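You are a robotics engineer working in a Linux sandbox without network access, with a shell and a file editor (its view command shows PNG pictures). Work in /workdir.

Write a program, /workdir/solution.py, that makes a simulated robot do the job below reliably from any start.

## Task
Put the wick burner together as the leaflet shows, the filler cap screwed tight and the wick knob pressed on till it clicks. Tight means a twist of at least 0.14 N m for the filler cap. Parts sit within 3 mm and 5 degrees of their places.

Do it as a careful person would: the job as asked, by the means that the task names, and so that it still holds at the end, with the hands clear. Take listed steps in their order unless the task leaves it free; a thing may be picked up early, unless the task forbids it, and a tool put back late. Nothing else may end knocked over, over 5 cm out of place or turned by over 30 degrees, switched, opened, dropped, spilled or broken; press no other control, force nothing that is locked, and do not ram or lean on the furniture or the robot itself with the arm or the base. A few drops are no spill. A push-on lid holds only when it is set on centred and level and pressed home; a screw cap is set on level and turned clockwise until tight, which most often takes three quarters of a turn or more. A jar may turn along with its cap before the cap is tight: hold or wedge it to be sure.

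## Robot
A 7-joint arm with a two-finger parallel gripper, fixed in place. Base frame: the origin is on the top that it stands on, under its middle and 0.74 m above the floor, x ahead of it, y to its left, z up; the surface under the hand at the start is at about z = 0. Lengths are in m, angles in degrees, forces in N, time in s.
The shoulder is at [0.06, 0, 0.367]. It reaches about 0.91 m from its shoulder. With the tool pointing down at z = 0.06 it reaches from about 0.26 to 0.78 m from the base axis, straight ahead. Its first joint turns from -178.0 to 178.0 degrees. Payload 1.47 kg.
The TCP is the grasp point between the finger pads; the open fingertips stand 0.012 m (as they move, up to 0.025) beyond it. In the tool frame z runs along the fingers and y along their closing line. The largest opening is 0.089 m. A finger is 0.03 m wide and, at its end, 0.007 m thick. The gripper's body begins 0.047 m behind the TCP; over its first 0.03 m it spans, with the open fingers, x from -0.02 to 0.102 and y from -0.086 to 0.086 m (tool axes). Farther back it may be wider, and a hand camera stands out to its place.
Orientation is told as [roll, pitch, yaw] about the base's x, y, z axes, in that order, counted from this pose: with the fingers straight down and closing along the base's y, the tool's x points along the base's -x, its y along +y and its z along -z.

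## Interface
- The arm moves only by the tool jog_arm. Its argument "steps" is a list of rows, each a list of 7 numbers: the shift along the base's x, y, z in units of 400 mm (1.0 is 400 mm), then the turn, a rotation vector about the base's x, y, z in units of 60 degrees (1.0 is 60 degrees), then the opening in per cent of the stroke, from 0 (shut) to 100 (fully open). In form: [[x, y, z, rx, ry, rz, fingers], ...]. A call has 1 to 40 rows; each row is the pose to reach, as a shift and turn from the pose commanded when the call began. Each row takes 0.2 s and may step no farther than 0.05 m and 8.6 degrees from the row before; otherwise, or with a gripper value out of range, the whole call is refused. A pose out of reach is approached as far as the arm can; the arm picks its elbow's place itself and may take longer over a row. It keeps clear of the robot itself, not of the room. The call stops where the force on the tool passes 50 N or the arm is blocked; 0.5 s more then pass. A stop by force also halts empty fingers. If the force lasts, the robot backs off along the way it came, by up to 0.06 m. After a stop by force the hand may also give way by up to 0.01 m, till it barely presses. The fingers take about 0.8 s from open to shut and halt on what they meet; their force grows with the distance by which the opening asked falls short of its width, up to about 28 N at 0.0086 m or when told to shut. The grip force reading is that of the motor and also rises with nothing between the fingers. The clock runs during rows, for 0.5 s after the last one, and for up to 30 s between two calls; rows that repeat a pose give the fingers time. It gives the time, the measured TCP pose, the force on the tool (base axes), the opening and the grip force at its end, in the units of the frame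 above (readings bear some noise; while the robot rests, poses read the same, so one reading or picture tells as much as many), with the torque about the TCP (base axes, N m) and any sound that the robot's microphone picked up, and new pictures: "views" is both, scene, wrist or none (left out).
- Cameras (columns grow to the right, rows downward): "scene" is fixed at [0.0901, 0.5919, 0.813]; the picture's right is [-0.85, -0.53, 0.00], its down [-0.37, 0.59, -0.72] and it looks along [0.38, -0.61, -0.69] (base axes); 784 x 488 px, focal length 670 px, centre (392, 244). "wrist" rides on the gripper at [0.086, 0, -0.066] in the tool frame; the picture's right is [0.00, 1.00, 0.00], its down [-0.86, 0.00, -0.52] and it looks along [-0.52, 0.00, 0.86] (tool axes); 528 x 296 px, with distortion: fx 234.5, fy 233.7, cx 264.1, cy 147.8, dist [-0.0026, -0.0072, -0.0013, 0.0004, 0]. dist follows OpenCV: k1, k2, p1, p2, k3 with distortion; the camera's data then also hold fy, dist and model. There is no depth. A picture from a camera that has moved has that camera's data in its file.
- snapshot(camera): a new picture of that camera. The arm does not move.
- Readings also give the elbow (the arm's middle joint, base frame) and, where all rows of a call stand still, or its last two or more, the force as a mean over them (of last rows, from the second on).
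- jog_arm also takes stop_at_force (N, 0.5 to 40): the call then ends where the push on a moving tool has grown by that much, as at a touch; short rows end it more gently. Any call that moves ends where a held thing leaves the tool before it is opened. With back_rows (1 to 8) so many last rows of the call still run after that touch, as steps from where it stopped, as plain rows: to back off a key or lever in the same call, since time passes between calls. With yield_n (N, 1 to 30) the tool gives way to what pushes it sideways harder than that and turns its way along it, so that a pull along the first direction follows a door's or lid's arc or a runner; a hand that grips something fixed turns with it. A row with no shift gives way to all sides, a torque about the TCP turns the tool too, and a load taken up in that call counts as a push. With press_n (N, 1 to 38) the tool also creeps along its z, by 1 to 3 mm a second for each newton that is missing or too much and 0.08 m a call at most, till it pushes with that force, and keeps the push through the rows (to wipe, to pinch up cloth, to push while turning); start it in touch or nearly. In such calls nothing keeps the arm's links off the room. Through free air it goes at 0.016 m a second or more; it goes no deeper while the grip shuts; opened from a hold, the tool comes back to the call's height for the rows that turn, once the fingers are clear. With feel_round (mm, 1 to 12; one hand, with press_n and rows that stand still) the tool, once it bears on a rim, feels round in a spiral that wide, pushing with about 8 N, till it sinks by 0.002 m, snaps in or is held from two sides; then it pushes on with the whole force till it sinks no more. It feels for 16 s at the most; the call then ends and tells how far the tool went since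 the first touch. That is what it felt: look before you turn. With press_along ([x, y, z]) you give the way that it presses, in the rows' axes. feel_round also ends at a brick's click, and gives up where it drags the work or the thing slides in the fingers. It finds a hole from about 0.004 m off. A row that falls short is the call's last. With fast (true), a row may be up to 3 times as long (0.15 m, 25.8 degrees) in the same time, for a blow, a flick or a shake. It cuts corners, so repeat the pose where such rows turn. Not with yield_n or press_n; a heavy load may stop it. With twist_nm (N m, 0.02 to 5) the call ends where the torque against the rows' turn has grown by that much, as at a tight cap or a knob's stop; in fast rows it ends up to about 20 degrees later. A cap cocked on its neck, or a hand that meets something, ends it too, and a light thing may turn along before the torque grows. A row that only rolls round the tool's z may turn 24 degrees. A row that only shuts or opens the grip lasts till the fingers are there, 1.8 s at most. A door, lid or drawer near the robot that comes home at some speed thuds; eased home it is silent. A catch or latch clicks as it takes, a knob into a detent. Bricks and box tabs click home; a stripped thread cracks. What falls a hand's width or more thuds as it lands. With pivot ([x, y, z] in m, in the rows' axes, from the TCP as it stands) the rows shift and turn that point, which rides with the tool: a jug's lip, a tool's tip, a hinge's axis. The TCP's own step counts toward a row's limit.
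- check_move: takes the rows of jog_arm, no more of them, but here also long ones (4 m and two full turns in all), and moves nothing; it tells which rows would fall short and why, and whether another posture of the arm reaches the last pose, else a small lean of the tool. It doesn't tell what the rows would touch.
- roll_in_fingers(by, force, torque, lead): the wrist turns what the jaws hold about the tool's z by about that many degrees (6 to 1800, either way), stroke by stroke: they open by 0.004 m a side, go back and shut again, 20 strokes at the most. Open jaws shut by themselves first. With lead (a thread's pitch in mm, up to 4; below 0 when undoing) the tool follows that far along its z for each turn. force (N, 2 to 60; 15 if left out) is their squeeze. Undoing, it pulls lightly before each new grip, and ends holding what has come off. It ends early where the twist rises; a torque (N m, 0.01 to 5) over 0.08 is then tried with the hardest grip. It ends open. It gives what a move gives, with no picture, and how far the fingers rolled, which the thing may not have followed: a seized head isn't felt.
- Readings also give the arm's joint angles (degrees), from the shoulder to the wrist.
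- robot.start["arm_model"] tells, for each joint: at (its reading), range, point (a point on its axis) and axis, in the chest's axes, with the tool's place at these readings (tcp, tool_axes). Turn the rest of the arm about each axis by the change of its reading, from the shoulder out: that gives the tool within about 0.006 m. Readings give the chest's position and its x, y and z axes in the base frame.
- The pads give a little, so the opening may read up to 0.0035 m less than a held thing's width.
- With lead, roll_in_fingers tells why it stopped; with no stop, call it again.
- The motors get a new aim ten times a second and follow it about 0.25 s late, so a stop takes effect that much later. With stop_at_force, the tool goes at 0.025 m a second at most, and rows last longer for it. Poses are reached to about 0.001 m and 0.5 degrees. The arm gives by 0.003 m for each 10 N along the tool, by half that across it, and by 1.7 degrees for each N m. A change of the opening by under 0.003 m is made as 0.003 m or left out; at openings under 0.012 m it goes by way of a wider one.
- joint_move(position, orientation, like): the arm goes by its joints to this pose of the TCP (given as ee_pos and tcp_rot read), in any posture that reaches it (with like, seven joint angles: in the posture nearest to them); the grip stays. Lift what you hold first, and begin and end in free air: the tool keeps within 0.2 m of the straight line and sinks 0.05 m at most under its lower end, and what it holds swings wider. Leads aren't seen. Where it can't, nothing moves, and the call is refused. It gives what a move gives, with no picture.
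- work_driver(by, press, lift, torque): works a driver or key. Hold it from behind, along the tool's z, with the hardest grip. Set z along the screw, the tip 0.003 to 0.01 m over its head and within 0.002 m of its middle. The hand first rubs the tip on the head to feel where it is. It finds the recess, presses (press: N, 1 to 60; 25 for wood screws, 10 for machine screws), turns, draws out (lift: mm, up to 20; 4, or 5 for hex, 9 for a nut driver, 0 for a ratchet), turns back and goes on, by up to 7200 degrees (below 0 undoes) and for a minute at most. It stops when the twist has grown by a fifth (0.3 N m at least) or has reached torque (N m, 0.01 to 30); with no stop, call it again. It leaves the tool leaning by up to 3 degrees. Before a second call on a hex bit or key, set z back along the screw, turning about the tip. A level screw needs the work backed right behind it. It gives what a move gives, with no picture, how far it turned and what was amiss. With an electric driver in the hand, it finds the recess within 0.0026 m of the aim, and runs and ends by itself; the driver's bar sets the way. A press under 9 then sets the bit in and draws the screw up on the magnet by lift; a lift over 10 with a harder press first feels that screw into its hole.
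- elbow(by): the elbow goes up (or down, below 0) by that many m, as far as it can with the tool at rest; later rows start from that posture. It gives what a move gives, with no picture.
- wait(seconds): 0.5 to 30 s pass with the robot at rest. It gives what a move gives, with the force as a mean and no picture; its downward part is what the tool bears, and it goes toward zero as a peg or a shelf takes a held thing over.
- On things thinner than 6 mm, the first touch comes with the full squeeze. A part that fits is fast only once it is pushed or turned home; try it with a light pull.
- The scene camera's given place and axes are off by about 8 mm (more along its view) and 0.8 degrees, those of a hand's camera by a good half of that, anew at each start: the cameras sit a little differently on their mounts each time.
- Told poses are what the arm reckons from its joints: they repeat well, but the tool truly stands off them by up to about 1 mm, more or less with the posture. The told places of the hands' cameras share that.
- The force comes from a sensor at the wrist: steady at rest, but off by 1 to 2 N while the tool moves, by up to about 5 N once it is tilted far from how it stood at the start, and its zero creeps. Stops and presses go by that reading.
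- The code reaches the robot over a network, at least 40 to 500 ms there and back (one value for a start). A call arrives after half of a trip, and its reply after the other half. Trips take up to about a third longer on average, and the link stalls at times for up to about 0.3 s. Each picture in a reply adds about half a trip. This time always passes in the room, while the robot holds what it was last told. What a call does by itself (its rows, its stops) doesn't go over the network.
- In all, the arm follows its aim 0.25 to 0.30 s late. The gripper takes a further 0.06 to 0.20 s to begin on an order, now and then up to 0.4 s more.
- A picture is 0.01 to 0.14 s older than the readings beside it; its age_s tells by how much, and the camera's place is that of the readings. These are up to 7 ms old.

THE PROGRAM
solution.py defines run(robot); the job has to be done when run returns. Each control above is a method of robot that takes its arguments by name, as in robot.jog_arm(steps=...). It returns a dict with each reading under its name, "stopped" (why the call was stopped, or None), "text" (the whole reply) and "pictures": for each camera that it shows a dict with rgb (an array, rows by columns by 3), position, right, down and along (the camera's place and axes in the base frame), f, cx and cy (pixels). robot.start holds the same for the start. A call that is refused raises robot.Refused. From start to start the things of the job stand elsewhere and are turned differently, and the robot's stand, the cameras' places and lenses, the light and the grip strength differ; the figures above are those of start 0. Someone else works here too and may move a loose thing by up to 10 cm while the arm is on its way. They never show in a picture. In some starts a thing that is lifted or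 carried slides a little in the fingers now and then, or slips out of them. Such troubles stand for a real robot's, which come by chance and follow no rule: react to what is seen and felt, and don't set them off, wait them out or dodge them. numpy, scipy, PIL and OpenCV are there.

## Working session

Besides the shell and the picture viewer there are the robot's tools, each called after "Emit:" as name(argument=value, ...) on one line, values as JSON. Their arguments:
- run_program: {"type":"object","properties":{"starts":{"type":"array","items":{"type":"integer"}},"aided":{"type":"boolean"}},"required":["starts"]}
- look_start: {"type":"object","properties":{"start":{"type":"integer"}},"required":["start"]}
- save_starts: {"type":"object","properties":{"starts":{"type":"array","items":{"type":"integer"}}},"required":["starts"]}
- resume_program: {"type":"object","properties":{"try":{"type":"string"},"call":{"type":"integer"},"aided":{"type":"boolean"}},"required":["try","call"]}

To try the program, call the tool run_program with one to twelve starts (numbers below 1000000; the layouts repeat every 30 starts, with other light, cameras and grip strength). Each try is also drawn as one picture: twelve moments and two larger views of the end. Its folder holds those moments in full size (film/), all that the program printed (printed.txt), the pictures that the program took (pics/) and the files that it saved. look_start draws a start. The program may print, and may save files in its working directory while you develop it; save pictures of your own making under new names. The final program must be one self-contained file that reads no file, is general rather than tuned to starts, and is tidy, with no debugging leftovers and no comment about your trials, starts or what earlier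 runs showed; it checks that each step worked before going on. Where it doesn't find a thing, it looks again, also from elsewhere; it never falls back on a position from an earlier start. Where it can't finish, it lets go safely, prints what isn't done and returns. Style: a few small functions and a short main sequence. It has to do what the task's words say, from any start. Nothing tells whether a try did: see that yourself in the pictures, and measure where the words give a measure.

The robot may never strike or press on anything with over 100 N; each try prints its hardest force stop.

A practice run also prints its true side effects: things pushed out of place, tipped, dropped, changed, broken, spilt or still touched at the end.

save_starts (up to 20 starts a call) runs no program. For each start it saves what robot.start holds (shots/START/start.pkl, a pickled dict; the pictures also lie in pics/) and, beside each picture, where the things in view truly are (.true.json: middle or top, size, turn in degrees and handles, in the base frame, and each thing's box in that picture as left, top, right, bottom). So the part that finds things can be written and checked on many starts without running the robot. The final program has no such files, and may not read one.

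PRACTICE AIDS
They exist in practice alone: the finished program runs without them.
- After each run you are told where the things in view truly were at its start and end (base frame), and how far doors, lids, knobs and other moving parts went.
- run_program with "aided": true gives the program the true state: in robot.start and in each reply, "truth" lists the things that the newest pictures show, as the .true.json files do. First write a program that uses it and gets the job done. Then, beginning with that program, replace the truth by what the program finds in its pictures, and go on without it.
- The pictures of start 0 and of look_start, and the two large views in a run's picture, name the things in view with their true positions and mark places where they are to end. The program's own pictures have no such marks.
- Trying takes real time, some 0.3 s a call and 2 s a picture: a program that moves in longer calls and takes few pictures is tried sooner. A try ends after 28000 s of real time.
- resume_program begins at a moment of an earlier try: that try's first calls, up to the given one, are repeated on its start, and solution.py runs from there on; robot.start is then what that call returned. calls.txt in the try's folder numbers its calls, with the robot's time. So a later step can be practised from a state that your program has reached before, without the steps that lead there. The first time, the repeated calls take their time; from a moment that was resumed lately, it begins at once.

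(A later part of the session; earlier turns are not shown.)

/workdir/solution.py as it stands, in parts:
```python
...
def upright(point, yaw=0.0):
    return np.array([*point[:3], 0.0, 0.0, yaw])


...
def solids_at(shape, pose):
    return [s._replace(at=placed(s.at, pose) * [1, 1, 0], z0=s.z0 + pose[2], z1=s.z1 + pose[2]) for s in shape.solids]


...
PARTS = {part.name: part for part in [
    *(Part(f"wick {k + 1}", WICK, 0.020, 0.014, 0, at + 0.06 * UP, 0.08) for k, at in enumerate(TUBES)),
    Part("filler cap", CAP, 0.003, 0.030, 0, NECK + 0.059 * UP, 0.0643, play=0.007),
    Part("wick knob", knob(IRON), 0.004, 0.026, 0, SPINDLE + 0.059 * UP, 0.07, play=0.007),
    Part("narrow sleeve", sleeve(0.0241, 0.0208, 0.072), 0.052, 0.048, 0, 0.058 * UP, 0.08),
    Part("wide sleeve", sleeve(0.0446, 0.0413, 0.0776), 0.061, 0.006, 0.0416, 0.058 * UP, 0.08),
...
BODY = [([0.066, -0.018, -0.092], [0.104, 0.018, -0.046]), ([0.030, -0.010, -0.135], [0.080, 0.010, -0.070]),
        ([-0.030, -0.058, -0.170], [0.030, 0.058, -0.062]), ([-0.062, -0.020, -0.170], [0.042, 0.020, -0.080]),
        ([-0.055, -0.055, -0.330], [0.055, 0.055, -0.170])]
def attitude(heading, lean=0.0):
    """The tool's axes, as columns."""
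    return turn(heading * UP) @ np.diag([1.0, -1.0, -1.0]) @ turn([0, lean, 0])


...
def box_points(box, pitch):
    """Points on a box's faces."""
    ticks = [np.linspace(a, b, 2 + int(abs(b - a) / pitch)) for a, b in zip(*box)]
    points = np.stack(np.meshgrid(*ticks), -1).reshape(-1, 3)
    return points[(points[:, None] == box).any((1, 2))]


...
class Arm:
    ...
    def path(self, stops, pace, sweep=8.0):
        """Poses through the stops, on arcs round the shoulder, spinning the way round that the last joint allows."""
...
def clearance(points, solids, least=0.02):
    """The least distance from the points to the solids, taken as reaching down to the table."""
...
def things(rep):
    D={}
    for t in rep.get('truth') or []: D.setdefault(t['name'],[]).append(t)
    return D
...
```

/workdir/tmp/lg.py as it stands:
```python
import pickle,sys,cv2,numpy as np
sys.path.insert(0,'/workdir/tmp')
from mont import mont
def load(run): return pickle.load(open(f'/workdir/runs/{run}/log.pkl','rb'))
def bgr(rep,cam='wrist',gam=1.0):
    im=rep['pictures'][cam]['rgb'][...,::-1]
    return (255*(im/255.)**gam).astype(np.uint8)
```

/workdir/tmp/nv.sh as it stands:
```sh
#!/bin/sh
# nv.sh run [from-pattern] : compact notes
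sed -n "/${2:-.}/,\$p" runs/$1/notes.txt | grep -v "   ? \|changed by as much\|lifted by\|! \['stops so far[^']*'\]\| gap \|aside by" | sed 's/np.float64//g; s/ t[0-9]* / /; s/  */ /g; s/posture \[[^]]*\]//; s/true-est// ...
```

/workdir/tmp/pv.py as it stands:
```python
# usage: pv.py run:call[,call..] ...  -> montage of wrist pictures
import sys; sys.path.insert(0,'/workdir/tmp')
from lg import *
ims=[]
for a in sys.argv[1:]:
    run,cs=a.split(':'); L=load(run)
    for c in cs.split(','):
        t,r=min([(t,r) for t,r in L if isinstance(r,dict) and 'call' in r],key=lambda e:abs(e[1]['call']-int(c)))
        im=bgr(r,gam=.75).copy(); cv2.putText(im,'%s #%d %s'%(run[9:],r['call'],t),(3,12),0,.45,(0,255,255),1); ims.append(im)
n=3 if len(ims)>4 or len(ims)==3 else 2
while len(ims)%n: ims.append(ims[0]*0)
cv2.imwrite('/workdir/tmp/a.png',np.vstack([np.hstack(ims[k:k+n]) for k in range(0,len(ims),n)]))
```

```bash
cd /workdir && sh tmp/nv.sh 032_start7 "===== wick 1" 150 | grep -v "tank \|check \|above 0\|chose.*room 20" | head -75
```

```text
#61 ===== wick 1
#68 chose #0 of 65 twist 2 lean -15 room 6.9  [ -2. -14. 0. 168. -1. 41. -1.]
#69 wick 1 look 0.65 drawback 0 width 14 [ 0.265 -0.008 0.004]  [-0.2 -1.7 0. ] tilt 0 yaw -170.0 [0. 0. 0.] 
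#78 FORCED DROP wick 1 [ 0.2655 -0.0083 0.2068]
#78 TROUBLE wick 1 the wick 1 has slipped away
#79 wick 1 trouble [ 0.265 -0.008 0.004]  [-6.2 34.3 0. ] tilt 0 yaw -170.0 [0. 0. 0.] 
#86 chose #0 of 65 twist 1 lean -15 room 6.9  [ -4. -14. 3. 168. 1. 41. -2.]
#87 wick 1 look 0.08 drawback 0 width 14 [0.273 0. 0.004]  [26.5 -3.3 0. ] tilt 0 yaw -171.0 [0. 0. 0.] 
#87 TROUBLE wick 1 it is not where it was
#88 wick 1 trouble [ 0.267 -0.007 0.004]  [32.9 3.5 0. ] tilt 0 yaw -171.0 [0. 0. 0.] 
#97 chose #0 of 1 twist -49 lean -19 room 2.4  [-20. -0. -6. 167. 36. 28. 25.]
#101 chose #0 of 2 twist 20 lean -19 room 11.0  [ -5. 4. -2. 160. -13. 35. -11.]
#106 examined 3 [0.29, 0.27, 0.39, 0.16]
#106 wick 1 examined lying [ 0.274 -0.056 0. ]  [-0.8 -1.4 -3. ] tilt 90 yaw -45.0 [ 0. 0. 134.8] 
#113 wind shield look 0.81 drawback 0 width 5 [ 0.288 -0.157 0. ]  [-2. -1.1 0. ] tilt 0 yaw -173.0 [ 0. 0. 97.9] 
#122 aside at [ 0.7122 -0.3049 0. 0. 0. 20. ]
#127 foot above seat 1.0 [0.1, -0.2, -1.4]
#136 chose #0 of 44 twist -49 lean -15 room 8.8  [ -0. -9. -24. 170. 19. 28. 38.]
#137 wick 1 look 0.61 drawback 0 width 44 [ 0.275 -0.056 0. ]  [-2. -0.7 -3. ] tilt 90 yaw -45.0 [ 0. 0. 132.9] 
#146 chose #0 of 159 twist 54 lean -15 room 7.0  [ 10. 30. -36. 124. 7. 40. -60.]
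#146 aside at [ 0.4455 -0.2321 0. 0. 0. 240. ]
#150 foot above seat 1.2 [-0.1, 0.1, 0.2]
#161 chose #0 of 1 twist -101 lean -19 room 7.9  [-26. 22. -10. 134. 54. 27. 61.]
#165 chose #0 of 1 twist -12 lean -19 room 16.9  [-18. 36. -16. 108. 16. 57. 2.]
#177 examined 5 [0.1, 0.1, 0.57, 0.01]
#177 wick 1 examined lying [ 0.449 -0.229 0. ]  [-1. -0.8 -3. ] tilt 90 yaw 120.0 [ 0. 0. -59.] 
#181 chose #1 of 29 twist 54 lean -15 room 7.0  [-11. 25. -14. 125. -10. 40. -48.]
#182 wick 1 look 0.59 drawback 152 width 14 [ 0.449 -0.229 0. ]  [-0.9 -0.7 -3. ] tilt 90 yaw 120.0 [ 0. 0. -58.4] 
#185 TROUBLE wick 1 the grip missed
#186 wick 1 trouble [ 0.449 -0.229 0. ]  [96.1 33.3 -1. ] tilt 90 yaw -162.0 [ 0. 0. -58.4] 
#199 chose #0 of 3 twist -19 lean -19 room 5.2  [-18. 46. -8. 88. 14. 64. 12.]
#203 chose #0 of 3 twist 31 lean -19 room 19.7  [-11. 44. -7. 92. -5. 60. -28.]
#207 chose #0 of 1 twist 48 lean -19 room 11.0  [ -9. 41. -7. 99. -12. 54. -41.]
#208 examined 4 [0.15, 0.15, 0.58, -0.1]
#208 wick 1 examined lying [ 0.546 -0.194 0. ]  [-0.9 -1.5 -1. ] tilt 90 yaw -162.0 [ -0. -0. -163.] 
#211 chose #0 of 18 twist 139 lean 30 room 7.0  [ -39. 51. 9. 79. 13. 74. -145.]
#212 wick 1 look 0.63 drawback 32 width 14 [ 0.546 -0.195 0. ]  [-1.1 -1.5 -1. ] tilt 90 yaw -162.0 [ -0. -0. -162.5] 
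#222 chose #1 of 35 twist 162 lean 30 room 13.2  [ -39. 44. 8. 89. 3. 75. -164.]
#222 aside at [ 0.4608 -0.2047 0. 0. 0. 220. ]
#226 foot above seat -0.5 [-0.6, 0.1, 0.5]
#247 chose #0 of 1 twist 51 lean -19 room 10.6  [-18. 30. -1. 119. -22. 45. -38.]
#252 examined 5 [0.09, 0.09, 0.6, -0.01]
#252 wick 1 examined lying [ 0.463 -0.207 0. ]  [-1.1 -1.1 -2. ] tilt 90 yaw -140.0 [ -0. -0. -139.4] 
#255 chose #0 of 31 twist 164 lean 35 room 4.9  [ -37. 51. 4. 78. 6. 85. -166.]
#256 wick 1 look 0.68 drawback 0 width 14 [ 0.464 -0.207 0. ]  [-1.7 -1.2 -2. ] tilt 90 yaw -140.0 [ -0. -0. -140.5] 
#265 chose #1 of 24 twist 163 lean 35 room 6.6  [ -37. 51. 5. 79. 6. 85. -165.]
#265 aside at [ 0.4608 -0.2047 0. 0. 0. 220. ]
#269 foot above seat -0.4 [-0.3, 0.1, 0.2]
#289 chose #0 of 1 twist 51 lean -19 room 10.5  [-10. 30. -10. 120. -15. 43. -41.]
#294 examined 4 [0.1, 0.09, 0.59, 0.04]
#294 wick 1 examined lying [ 0.462 -0.206 0. ]  [-1.2 -0.5 -2. ] tilt 90 yaw -140.0 [ -0. -0. -139.4] 
#297 chose #0 of 31 twist 164 lean 35 room 5.4  [ -32. 51. -3. 78. 11. 85. -169.]
#298 wick 1 look 0.68 drawback 0 width 14 [ 0.463 -0.206 0. ]  [-1.7 -0.9 -2. ] tilt 90 yaw -140.0 [ -0. -0. -139.4] 
#311 chose #5 of 24 twist 163 lean 35 room 7.2  [ -32. 50. -3. 79. 11. 85. -169.]
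#311 aside at [ 0.4608 -0.2047 0. 0. 0. 220. ]
#315 foot above seat 0.1 [-0.3, 0.2, 0.1]
#336 chose #0 of 1 twist 51 lean -19 room 9.8  [-14. 30. -6. 119. -18. 44. -39.]
#341 examined 5 [0.08, 0.08, 0.58, 0.01]
#341 wick 1 examined lying [ 0.463 -0.207 0. ]  [-0.6 -1. -2. ] tilt 90 yaw -140.0 [ -0. -0. -139.] 
#344 chose #0 of 31 twist 164 lean 35 room 5.3  [ -34. 51. 0. 77. 8. 86. -168.]
#345 wick 1 look 0.70 drawback 0 width 14 [ 0.463 -0.207 0. ]  [-1.2 -1.4 -2. ] tilt 90 yaw -140.0 [ -0. -0. -138.9] 
#359 chose #6 of 25 twist 163 lean 35 room 6.9  [ -34. 50. 0. 79. 9. 84. -168.]
#359 aside at [ 0.4608 -0.2047 0. 0. 0. 220. ]
#363 foot above seat 0.3 [0.0, -0.1, -0.3]
#384 chose #0 of 1 twist 51 lean -19 room 8.4  [ -7. 31. -13. 118. -12. 44. -44.]
#388 chose #0 of 1 twist 132 lean -19 room 18.5  [ 4. 22. -29. 143. -38. 4. -99.]
#389 examined 5 [0.09, 0.09, 0.57, 0.01]
#389 wick 1 examined lying [ 0.463 -0.207 0. ]  [-1.7 -1.1 -2. ] tilt 90 yaw -140.0 [ -0. -0. -140.] 
#392 chose #0 of 30 twist 163 lean 35 room 4.3  [ -28. 51. -8. 78. 15. 86. -171.]
#393 wick 1 look 0.71 drawback 0 width 14 [ 0.463 -0.206 0. ]  [-1.7 -1.5 -2. ] tilt 90 yaw -140.0 [ -0. -0. -139.2] 
#408 chose #7 of 26 twist 163 lean 35 room 8.1  [ -32. 50. -3. 80. 11. 84. -169.]
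#408 aside at [ 0.4608 -0.2047 0. 0. 0. 220. ]
#412 foot above seat 0.3 [-0.2, -0.1, 0.0]
#433 chose #0 of 1 twist 51 lean -19 room 10.5  [ -0. 31. -20. 119. -7. 43. -47.]
#438 examined 5 [0.06, 0.07, 0.59, 0.01]
```

```bash
cd /workdir && cat tmp/sl2.py | head -30; python tmp/sl2.py 025 026 030 031 2>&1 | cut -c1-170; grep -n "chose" runs/032_start33/notes.txt | awk -F'[# ]' '$2>100 && $2<205' | grep -v "lean -19" | cut -c1-150
```

```text
import glob,re,sys,pickle,numpy as np
sys.path.insert(0,'tmp')
from lg import load
TRUE={'narrow sleeve':'narrow burner sleeve','wide sleeve':'wide burner sleeve'}
for d in sorted(sum([glob.glob('runs/0%s_*'%k) for k in sys.argv[1:]],[])):
    M=[l for l in open(d+'/moves.txt') if 'left the tool' in l]
    if not M: continue
    N=open(d+'/notes.txt').read().split('\n'); L=[r for t,r in load(d[5:]) if isinstance(r,dict) and 'call' in r]
    for m in M:
        n=int(m.split()[0][1:]); pos=eval(re.search(r'\[[^]]*\]',m).group())
        name=[re.search(r't\d+ (.*) look',l).group(1) for l in N if ' look ' in l and int(l.split()[0][1:])<n][-1]
        tn=TRUE.get(name,'stove wick' if name[-1].isdigit() else name)
        nxt=[int(l.split()[0][1:]) for l in N if ' gap ' in l and int(l.split()[0][1:])>n][:1] or [9999]
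        T=[t for r in L if n<r['call']<nxt[0] for t in r.get('truth') or [] if t['name']==tn and (tn!='stove wick' or t['tilt']>20)]
        t=T[-1] if T else None
        print(d[5:8],d[14:],name,'at',np.round(pos,2),'->',t and (np.round(t['centre'],2),t['tilt'],'moved %.2f'%np.hypot(*(np.array(t['centre'][:2])-pos[:2]))))
54:#105 t254 chose #0 of 43 twist 158 lean 35 room 6.9 posture [63. 71. 80.] [ -38.   66.    8.   51.    5.   96. -158.]
58:#115 t274 chose #0 of 79 twist 165 lean 35 room 16.4 posture [ 43. 109.  62.] [ -41.   40.    7.   99.    5.   76. -167.]
64:#126 t303 chose #0 of 34 twist -5 lean 0 room 20.0 posture [  2. 119.  58.] [-17.   2. -13. 120.   0.  58.   5.]
73:#149 t349 chose #0 of 29 twist 165 lean 35 room 6.9 posture [ 44. 108.  63.] [ -24.   41.  -13.   97.   17.   78. -176.]
77:#158 t368 chose #0 of 76 twist 165 lean 35 room 11.1 posture [ 44. 108.  63.] [ -38.   40.    3.   98.    6.   76. -168.]
83:#168 t394 chose #0 of 34 twist 45 lean 0 room 20.0 posture [ -3. 126.  57.] [-20.  -3.   1. 125.   0.  58. -45.]
92:#192 t447 chose #0 of 27 twist -16 lean -34 room 7.0 posture [ 43. 109.  61.] [-27.  39. -10.  99.  14.  76.   6.]
96:#202 t469 chose #0 of 109 twist -6 lean 56 room 7.7 posture [ 65. 111.  52.] [ 23.  67. -53. 133. -12. -58.  58.]
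```

```bash
cd /workdir && python tmp/sl2.py 25 26 30 31 2>&1 | cut -c1-170; for r in 0 15; do sh tmp/nv.sh 032_start$r "===== wick 1" 130 | grep "=====\|DROP\|TROUBLE\|examined [sli]\|aside at\|drawback" | head -48; done
```

```text
025 61 wick knob at [ 0.13 -0.37  0.06] -> (array([ 0.11, -0.35,  0.01]), 78, 'moved 0.03')
025 62 flame spreader at [0.75 0.09 0.08] -> (array([0.74, 0.08, 0.01]), 0, 'moved 0.01')
025 76 filler cap at [ 0.52 -0.27  0.06] -> (array([ 0.52, -0.27,  0.01]), 0, 'moved 0.00')
025 78 wind shield at [ 0.25 -0.16  0.14] -> (array([ 0.28, -0.12,  0.05]), 0, 'moved 0.06')
026 103 narrow sleeve at [0.57 0.43 0.11] -> (array([0.56, 0.44, 0.04]), 0, 'moved 0.01')
026 103 pan support at [0.72 0.15 0.3 ] -> (array([0.73, 0.09, 0.01]), 0, 'moved 0.07')
026 75 wind shield at [ 0.24 -0.2   0.41] -> (array([-0.  , -0.31,  0.05]), 180, 'moved 0.27')
026 82 pan support at [0.69 0.37 0.11] -> (array([0.64, 0.35, 0.01]), 0, 'moved 0.05')
026 90 filler cap at [0.78 0.01 0.33] -> (array([0.8 , 0.02, 0.01]), 180, 'moved 0.02')
026 90 filler cap at [ 0.64 -0.31  0.32] -> (array([ 0.66, -0.28,  0.01]), 180, 'moved 0.03')
026 90 filler cap at [ 0.66 -0.28  0.11] -> None
026 90 filler cap at [ 0.64 -0.27  0.06] -> (array([ 0.64, -0.27,  0.01]), 180, 'moved 0.00')
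026 93 wide sleeve at [ 0.71 -0.08  0.34] -> (array([-0.9 ,  1.93, -0.7 ]), 90, 'moved 2.58')
026 94 wide sleeve at [ 0.69 -0.07  0.33] -> (array([ 0.68, -0.11,  0.04]), 0, 'moved 0.04')
026 95 filler cap at [0.81 0.07 0.06] -> (array([0.81, 0.07, 0.01]), 0, 'moved 0.00')
030 122 wick knob at [ 0.5  -0.17  0.33] -> (array([ 0.83, -0.3 ,  0.01]), 78, 'moved 0.35')
030 126 flame spreader at [ 0.36 -0.53  0.34] -> (array([ 0.47, -0.5 ,  0.01]), 0, 'moved 0.12')
030 126 flame spreader at [ 0.47 -0.5   0.23] -> (array([ 0.46, -0.54,  0.01]), 0, 'moved 0.04')
030 129 narrow sleeve at [ 0.68 -0.36  0.16] -> (array([ 0.56, -0.41,  0.03]), 89, 'moved 0.13')
030 130 wick knob at [ 0.6  -0.22  0.13] -> (array([ 0.6 , -0.1 ,  0.01]), 79, 'moved 0.11')
031 136 filler cap at [ 0.62 -0.28  0.11] -> None
031 136 filler cap at [ 0.62 -0.29  0.06] -> (array([ 0.63, -0.3 ,  0.01]), 180, 'moved 0.02')
031 136 filler cap at [ 0.46 -0.24  0.11] -> (array([ 0.46, -0.24,  0.01]), 0, 'moved 0.00')
031 137 wick 5 at [ 0.51 -0.17  0.35] -> (array([ 0.53, -0.19,  0.01]), 90, 'moved 0.02')
031 140 narrow sleeve at [ 0.64 -0.05  0.37] -> (array([ 0.59, -0.34,  0.02]), 90, 'moved 0.29')
031 140 wide sleeve at [ 0.69 -0.17  0.35] -> (array([ 0.81, -0.3 ,  0.04]), 180, 'moved 0.18')
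031 141 wick 6 at [0.52 0.   0.35] -> (array([0.52, 0.01, 0.01]), 90, 'moved 0.01')
031 142 filler cap at [0.46 0.55 0.24] -> (array([0.47, 0.56, 0.01]), 180, 'moved 0.01')
031 142 pan support at [0.6  0.41 0.32] -> (array([0.56, 0.46, 0.01]), 180, 'moved 0.07')
#58 ===== wick 1
#65 wick 1 look 0.63 drawback 0 width 14 [0.298 0.061 0.004]  [0.6 0.3 0. ] tilt 0 yaw -174.0 [0. 0. 0.] 
#74 FORCED DROP wick 1 [0.5736 0.0466 0.2925]
#74 TROUBLE wick 1 the wick 1 has slipped away
#100 wick 1 examined lying [0.542 0.04 0. ]  [-0.7 -0.2 -2. ] tilt 90 yaw -117.0 [ -0. -0. -117.7] 
#104 wick 1 look 0.60 drawback 144 width 14 [0.541 0.041 0. ]  [-0.1 -0.8 -2. ] tilt 90 yaw -117.0 [ -0. -0. -117.2] 
#113 aside at [ 0.3757 -0.2289 0. 0. 0. 200. ]
#140 wick 1 examined lying [ 0.377 -0.229 0. ]  [ 0.2 -0.5 -2. ] tilt 90 yaw -160.0 [ -0. -0. -159.6] 
#143 wick 1 look 0.55 drawback 144 width 14 [ 0.377 -0.228 0. ]  [ 0.2 -1. -2. ] tilt 90 yaw -160.0 [ -0. -0. -159.4] 
#158 aside at [ 0.3757 -0.2289 0. 0. 0. 200. ]
#185 wick 1 examined lying [ 0.374 -0.23 0. ]  [-0.2 -0.9 -3. ] tilt 90 yaw -160.0 [ -0. -0. -159.3] 
#189 wick 1 look 0.57 drawback 144 width 14 [ 0.374 -0.23 0. ]  [-0.3 -1.2 -3. ] tilt 90 yaw -160.0 [ -0. -0. -159.6] 
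#206 aside at [ 0.5056 0.0631 0. 0. 0. 240. ]
#237 wick 1 examined lying [0.506 0.063 0. ]  [-0.4 0.2 -3. ] tilt 90 yaw -120.0 [ -0. -0. -120.4] 
#241 wick 1 look 0.60 drawback 152 width 14 [0.507 0.063 0. ]  [-0.5 0. -3. ] tilt 90 yaw -120.0 [ -0. -0. -121.1] 
#250 aside at [ 0.3439 -0.2214 0. 0. 0. 240. ]
#276 wick 1 examined lying [ 0.344 -0.221 0. ]  [-0. 0.4 -3. ] tilt 90 yaw -121.0 [ -0. -0. -121.1] 
#280 wick 1 look 0.59 drawback 152 width 14 [ 0.344 -0.222 0. ]  [-0.2 0.6 -3. ] tilt 90 yaw -121.0 [ -0. -0. -121.] 
#289 aside at [ 0.4759 0.0589 0. 0. 0. 280. ]
#319 wick 1 examined lying [0.476 0.059 0. ]  [-0.6 -0.1 -3. ] tilt 90 yaw -80.0 [ 0. 0. -80.] 
#323 wick 1 look 0.57 drawback 48 width 14 [0.476 0.059 0. ]  [-0.8 0.1 -3. ] tilt 90 yaw -80.0 [ 0. 0. -79.2] 
#326 TROUBLE wick 1 the fingers do not get round it
#355 wick 1 examined lying [0.475 0.059 0. ]  [-0.5 -0.2 -3. ] tilt 90 yaw -80.0 [ 0. 0. -81.2] 
#359 wick 1 look 0.56 drawback 48 width 14 [0.475 0.059 0. ]  [-0.2 -0.1 -3. ] tilt 90 yaw -80.0 [ 0. 0. -80.] 
#363 TROUBLE wick 1 the fingers do not get round it
#389 wick 1 examined lying [0.476 0.059 0. ]  [-0.8 -0.1 -3. ] tilt 90 yaw -80.0 [ 0. 0. -81.2] 
#393 wick 1 look 0.57 drawback 48 width 14 [0.476 0.059 0. ]  [-0.6 0.1 -3. ] tilt 90 yaw -80.0 [ 0. 0. -79.2] 
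#403 aside at [ 0.4735 0.0525 0.021 20.6128 116.3879 116.4034]
#435 wick 1 examined standing [0.478 0.063 0. ]  [ 0. -0.1 0. ] tilt 0 yaw 116.0 [ 0. 0. -79.2] 
#439 wick 1 look 0.68 drawback 0 width 14 [0.478 0.063 0. ]  [-0.2 0. 0. ] tilt 0 yaw 116.0 [ 0. 0. -79.2] 
#461 ===== wick 2
#468 wick 2 look 0.60 drawback 0 width 14 [0.335 0.065 0.004]  [0.3 0. 0. ] tilt 0 yaw -174.0 [0. 0. 0.] 
#477 FORCED DROP wick 2 [0.3655 0.0439 0.2998]
#477 TROUBLE wick 2 the wick 2 has slipped away
#508 wick 2 examined lying [ 0.474 -0.573 0. ]  [ 15.3 495.2 60. ] tilt 0 yaw 36.0 [ -0. -0. -114.6] 
#529 TROUBLE wick 2 the wick 2 is not to be seen
#561 wick 2 examined standing [ 0.685 -0.539 0. ]  [-195.9 461.2 60. ] tilt 0 yaw 36.0 [ 0. 0. 80.6] 
#582 TROUBLE wick 2 the wick 2 is not to be seen
#592 wick 2 examined standing [ 0.626 -0.564 0. ]  [-137.3 486.4 60. ] tilt 0 yaw 36.0 [ 0. 0. 186.] 
#617 wick 2 examined standing [ 0.669 -0.538 0. ]  [-179.5 460.3 60. ] tilt 0 yaw 36.0 [ 0. 0. 260.6] 
#641 wick 2 examined standing [0.122 0.082 0. ]  [173.5 14.7 4. ] tilt 0 yaw -174.0 [ 0. 0. 80.6] 
#641 TROUBLE wick 2 the wick 2 is not to be seen
#672 TROUBLE wick 2 stopped in row 8: the arm was blocked (arm near the robot's body); the commanded pose is now the measured one
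#689 wick 2 examined lying [ 0.772 -0.293 0. ]  [-282.5 214.6 60. ] tilt 0 yaw 36.0 [ 0. 0. 20.6] 
#713 wick 2 examined lying [ 0.776 -0.271 0. ]  [-287.4 193. 60. ] tilt 0 yaw 36.0 [ 0. 0. 116.6] 
#732 TROUBLE wick 2 the wick 2 is not to be seen
#745 wick 2 examined standing [ 0.115 -0.002 0. ]  [180.1 98.8 4. ] tilt 0 yaw -174.0 [ 0. 0. 260.6] 
#782 TROUBLE wick 2 the wick 2 is not to be seen
#58 ===== wick 1
#66 wick 1 look 0.64 drawback 0 width 14 [0.245 0.047 0.004]  [0.6 0.2 0. ] tilt 0 yaw -179.0 [0. 0. 0.] 
#75 FORCED DROP wick 1 [0.4031 0.0886 0.2998]
#75 TROUBLE wick 1 the wick 1 has slipped away
#88 wick 1 examined lying [ 0.089 -0.086 0. ]  [156.9 169.2 4. ] tilt 0 yaw -179.0 [ 0. 0. 89.2] 
#123 TROUBLE wick 1 the wick 1 is not to be seen
#154 wick 1 examined standing [0.126 0.015 0. ]  [119.6 67.6 4. ] tilt 0 yaw -179.0 [ 0. 0. 271.4] 
#154 TROUBLE wick 1 it is out of reach
#186 wick 1 examined standing [ 0.64 -0.598 0. ]  [-321.6 646.6 4. ] tilt 0 yaw -179.0 [ 0. 0. 81.8] 
#207 TROUBLE wick 1 the wick 1 is not to be seen
#223 wick 1 examined lying [ 0.624 -0.55 0. ]  [-306. 598.7 4. ] tilt 0 yaw -179.0 [ 0. 0. 105.8] 
#259 TROUBLE wick 1 the wick 1 is not to be seen
#271 wick 1 examined standing [0.14 0.086 0. ]  [106.4 -2.6 4. ] tilt 0 yaw -179.0 [ 0. 0. 91.4] 
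#290 wick 1 look 0.21 drawback 0 width 14 [0.141 0.088 0. ]  [104.9 -4.6 4. ] tilt 0 yaw -179.0 [ 0. 0. 91.4] 
#290 TROUBLE wick 1 it is not where it was
#302 wick 1 examined standing [0.114 0. 0. ]  [131.7 82.7 4. ] tilt 0 yaw -179.0 [ 0. 0. 271.4] 
#324 wick 1 examined standing [ 0.131 -0.057 0. ]  [115. 140.4 4. ] tilt 0 yaw -179.0 [ 0. 0. 271.4] 
#344 wick 1 examined standing [ 0.639 -0.599 0. ]  [-320.7 647.8 4. ] tilt 0 yaw -179.0 [ 0. 0. 81.1] 
#344 TROUBLE wick 1 the wick 1 is not to be seen
#392 TROUBLE wick 1 it is out of reach
#397 ===== wick 2
#405 wick 2 look 0.63 drawback 0 width 14 [0.281 0.048 0.004]  [0.5 0.5 0. ] tilt 0 yaw -179.0 [0. 0. 0.] 
#414 FORCED DROP wick 2 [0.4064 0.0823 0.2998]
#414 TROUBLE wick 2 the wick 2 has slipped away
#462 TROUBLE wick 2 the wick 2 is not to be seen
#478 wick 2 examined standing [ 0.643 -0.597 0. ]  [-325.5 646.3 4. ] tilt 0 yaw -179.0 [ 0. 0. 82.1] 
#518 TROUBLE wick 2 the wick 2 is not to be seen
#529 wick 2 examined lying [ 0.617 -0.549 0. ]  [-298.8 598. 4. ] tilt 0 yaw -179.0 [ 0. 0. 104.7] 
#569 wick 2 examined standing [ 0.644 -0.597 0. ]  [-326.2 645.9 4. ] tilt 0 yaw -179.0 [ 0. 0. 82.2] 
#569 TROUBLE wick 2 the wick 2 is not to be seen
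#602 wick 2 examined standing [0.113 0.006 0. ]  [132.7 76.6 4. ] tilt 0 yaw -179.0 [ 0. 0. 271.4] 
#619 TROUBLE wick 2 the wick 2 is not to be seen
#631 wick 2 examined standing [0.139 0.078 0. ]  [107.4 4.8 4. ] tilt 0 yaw -179.0 [ 0. 0. 91.4] 
#659 wick 2 look 0.17 drawback 0 width 14 [0.136 0.078 0. ]  [109.9 5. 4. ] tilt 0 yaw -179.0 [ 0. 0. 91.4] 
#659 TROUBLE wick 2 it is not where it was
#671 wick 2 examined standing [ 0.114 -0.01 0. ]  [131.7 92.9 4. ] tilt 0 yaw -179.0 [ 0. 0. 271.4] 
#708 TROUBLE wick 2 the wick 2 is not to be seen
#728 wick 2 examined standing [0.377 0.023 0. ]  [-59.5 25.7 4. ] tilt 0 yaw -179.0 [ -0. -0. -145.4] 
#768 wick 2 examined standing [ 0.644 -0.598 0. ]  [-326.1 646.6 4. ] tilt 0 yaw -179.0 [ 0. 0. 82.3] 
#768 TROUBLE wick 2 the wick 2 is not to be seen
#773 ===== wick knob
#781 wick knob look 0.63 drawback 0 width 26 [0.158 0.028 0. ]  [-1.2 0.4 0. ] tilt 0 yaw -160.0 [ 0. 0. 91.4] 
#790 FORCED DROP wick knob [ 0.3548 -0.0766 0.3004]
#790 TROUBLE wick knob the wick knob has slipped away
#819 wick knob examined lying [ 0.087 -0.06 0. ]  [ 385.8 375.5 -740. ] tilt 0 yaw -3.0 [ 0. 0. 43.2] 
#838 TROUBLE wick knob the wick knob is not to be seen
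#854 wick knob examined standing [ 0.156 -0.092 0. ]  [ 316.7 407.6 -740. ] tilt 0 yaw -3.0 [ -0. -0. -111.6] 
#875 wick knob examined lying [ 0.165 -0.059 0. ]  [ 307.8 374.5 -740. ] tilt 0 yaw -3.0 [ -0. -0. -128.7] 
```

```bash
cd /workdir && cat tmp/mv.sh; sh tmp/mv.sh 032_start0 322 327 200; sh tmp/mv.sh 032_start0 393 398 200; echo; sh tmp/mv.sh 032_start7 181 187 200; grep "^#32[23] \|^#39[23] " runs/032_start0/notes.txt | cut -c1-160; python tmp/pv.py 032_start0:323,327,393 032_start7:182,186
```

```text
#!/bin/sh
# mv.sh run from to
awk -v a=$2 -v b=$3 '{n=substr($1,2)+0; if(n>=a&&n<=b) print}' runs/$1/moves.txt | sed "s/stops so far[^']*//; s/the commanded pose.*//; s/the force on the tool//; s/, /,/g; s/ T \[[^]]*\]//; s/jog_ t=[0-9]* //" | cut -c1-${4:-200}
#322 [0.5193,0.0664,0.1105] [0.1,-28.1,-170.0] F [0.3,0.4,0.0] gap 0.024 0.1 J [21.3,39.7,-15.1,98.5,8.6,71.4,-7.6]  
#324 [0.4994,0.0632,0.0665] [0.1,-27.9,-169.3] F [0.7,0.5,0.5] gap 0.024 0.1 J [21.3,41.8,-14.1,103.8,9.2,63.8,-8.5]  
#325 [0.4911,0.0621,0.0485] [0.0,-27.6,-169.0] F [0.2,0.4,-0.1] gap 0.024 0.1 J [21.2,42.8,-13.6,105.8,9.5,60.5,-8.9] {'stop_at_force': 4} ["stopped in row 7:  changed by as much as was asked; 
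#326 [0.4914,0.0617,0.0485] [0.0,-27.7,-169.0] F [0.4,0.6,0.0] gap 0.024 0.0 J [21.1,42.9,-13.6,105.6,9.4,60.6,-8.9] {'stop_at_force': 4} ["stopped in row 2:  changed by as much as was asked; 
#394 [0.4993,0.0628,0.0663] [-0.2,-27.7,-169.1] F [0.3,0.3,0.5] gap 0.024 0.0 J [13.2,40.7,-5.1,104.3,2.7,62.9,-4.2]  
#395 [0.4828,0.0608,0.031] [0.0,-28.2,-169.2] F [0.4,0.2,0.3] gap 0.024 0.0 J [13.2,43.6,-4.8,106.9,2.8,57.9,-4.0] {'stop_at_force': 4} 
#396 [0.4832,0.0599,0.031] [0.0,-28.2,-169.2] F [0.5,-0.1,0.5] gap 0.0133 27.6 J [13.1,43.6,-4.8,106.8,2.7,58.0,-4.1]  
#397 [0.4968,0.0628,0.0605] [0.0,-28.2,-169.2] F [-0.1,0.4,0.1] gap 0.0133 27.9 J [13.1,41.5,-4.9,104.2,2.5,62.7,-3.9]  
#398 [0.5194,0.0676,0.1115] [0.3,-27.6,-169.3] F [0.4,0.3,0.2] gap 0.0133 28.1 J [13.3,38.3,-5.1,99.2,1.9,70.2,-3.4]  

#181 [0.4519,-0.2274,0.109] [0.1,-14.8,-148.8] F [-0.4,0.1,-0.1] gap 0.0241 0.0 J [-11.4,24.8,-14.4,124.6,-9.9,40.0,-48.1]  
#183 [0.4531,-0.2278,0.0649] [-0.1,-15.0,-148.2] F [-0.3,-0.1,-0.2] gap 0.0241 0.1 J [-12.2,31.6,-13.5,123.5,-9.4,34.5,-47.9]  
#184 [0.452,-0.2262,0.03] [0.0,-14.9,-148.8] F [-0.5,-0.2,0.0] gap 0.0241 0.1 J [-12.8,37.0,-12.8,122.4,-8.9,30.3,-46.9] {'stop_at_force': 4} 
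#185 [0.4521,-0.2263,0.0299] [0.0,-14.9,-148.8] F [-0.5,-0.2,-0.1] gap 0.0 22.2 J [-12.8,37.0,-12.8,122.4,-8.9,30.3,-46.9]  
#187 [0.4521,-0.2263,0.0299] [0.0,-14.9,-148.8] F [-0.5,-0.3,0.0] gap 0.0081 0.1 J [-12.8,37.0,-12.8,122.4,-8.9,30.3,-46.9]  
#322 t674 chose #0 of 20 twist 1 lean -28 room 6.9 posture [ 43. 107.  58.] [ 21.  40. -15.  98.   9.  71.  -8.]
#323 t674 wick 1 look 0.57 drawback 48 width 14 [0.476 0.059 0.   ] true-est [-0.8  0.1 -3. ] tilt 90 yaw -80.0 [  0.    0.  -79.2] 
#392 t803 chose #0 of 20 twist 1 lean -28 room 6.5 posture [ 43. 107.  58.] [12. 39. -4. 98.  2. 71. -2.]
#393 t803 wick 1 look 0.57 drawback 48 width 14 [0.476 0.059 0.   ] true-est [-0.6  0.1 -3. ] tilt 90 yaw -80.0 [  0.    0.  -79.2] 
```

View /workdir/tmp/a.png

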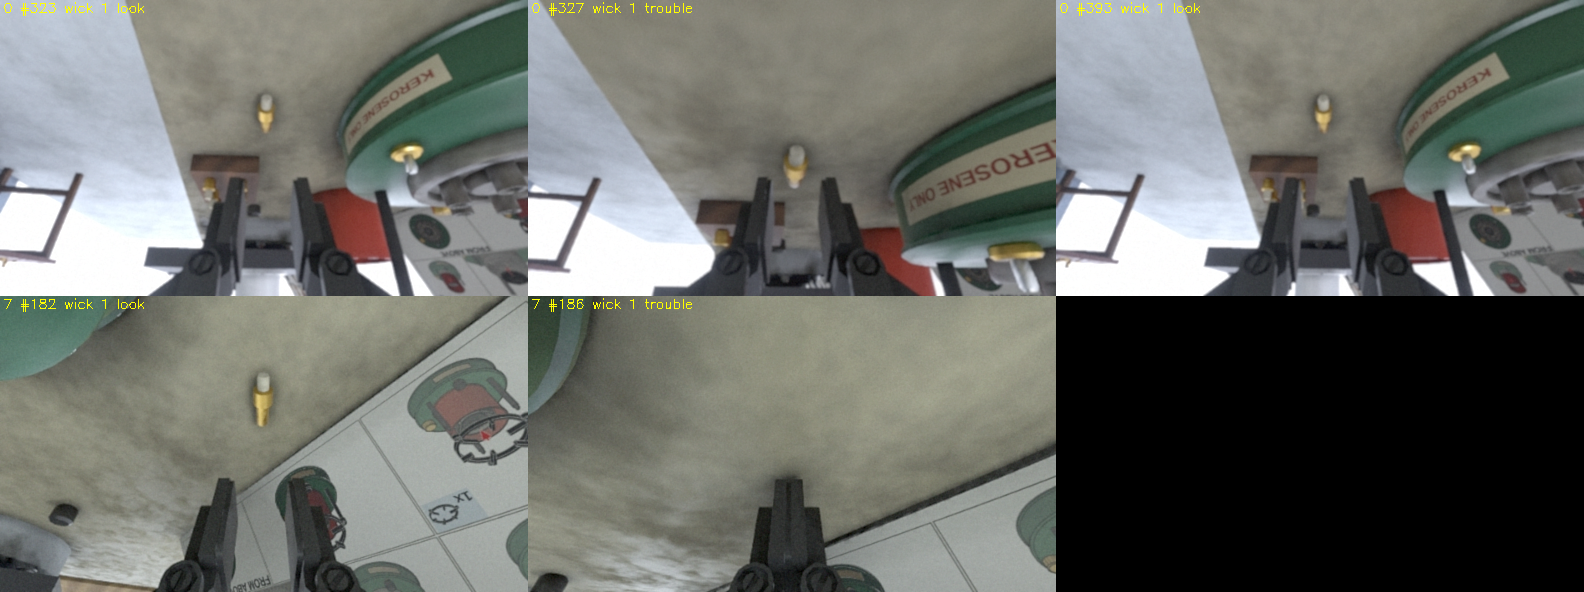

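```bash
cd /workdir && cat > tmp/q3.py <<'E'
import sys; sys.path.insert(0,'/workdir/tmp')
from sv import *
run,tn,a,b=sys.argv[1:5]; last=None
for t,r in load(run):
    if isinstance(r,dict) and int(a)<=r.get('call',-1)<=int(b):
        x=[(x['centre'],x['tilt']) for x in things(r).get(tn,[]) if tn!='stove wick' or x['tilt']>20]
        if x and x!=last: print(r['call'],t,x); last=x
E
python tmp/q3.py 032_start0 "narrow burner sleeve" 0 470; python tmp/q3.py 032_start7 "stove wick" 150 200; grep "narrow sleeve" runs/032_start0/notes.txt | head -4 | cut -c1-150
python - <<'E'
__name__='x'
exec(open('/workdir/solution.py').read())
tcp=np.array([0.4911,0.0621,0.0485]); ax=attitude(11,-27.6)
for b in BODY: 
    P=tcp+box_points(b,.004)@ax.T; print(b, clearance(P,solids_at(PARTS['narrow sleeve'].shape,upright([.647,.085,0])),1), P[:,0].max(), P[:,2].min())
E
```

```text
5  [([0.647, 0.085, 0.036], 0)]
364 wick 1 trouble [([0.648, 0.085, 0.036], 0)]
158 wick 1 above [([0.448, -0.23, 0.007], 90)]
186 wick 1 trouble [([0.545, -0.196, 0.007], 90)]
#52 t140 narrow sleeve scan 0.36 [0.647 0.086 0.   ] true-est [-0.5 -1.3  0. ] tilt 0 yaw -175.0 [ 0.   0.  80.7] 
#55 t150 narrow sleeve above 0.45 [0.647 0.087 0.   ] true-est [ 0.3 -1.7  0. ] tilt 0 yaw -175.0 [ 0.   0.  80.7] 
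#1076 t2602 ===== narrow sleeve
#1081 t2611 narrow sleeve above 0.47 [0.648 0.087 0.   ] true-est [-0.4 -1.7  0. ] tilt 0 yaw -176.0 [ 0.   0.  80.7] 
([0.066, -0.018, -0.092], [0.104, 0.018, -0.046]) 0.0036885213009029243 0.6268465267040039 0.04108257699217026
([0.03, -0.01, -0.135], [0.08, 0.01, -0.07]) 0.02727424581862023 0.6239976494068428 0.0734705677365961
([-0.03, -0.058, -0.17], [0.03, 0.058, -0.062]) 0.07726006680235607 0.6055778443848194 0.08954574085873948
([-0.062, -0.02, -0.17], [0.042, 0.02, -0.08]) 0.06527931796358592 0.6087661608418145 0.099937852863463
([-0.055, -0.055, -0.33], [0.055, 0.055, -0.17]) 0.10183916469199929 0.699518892613888 0.17367332653771417
```

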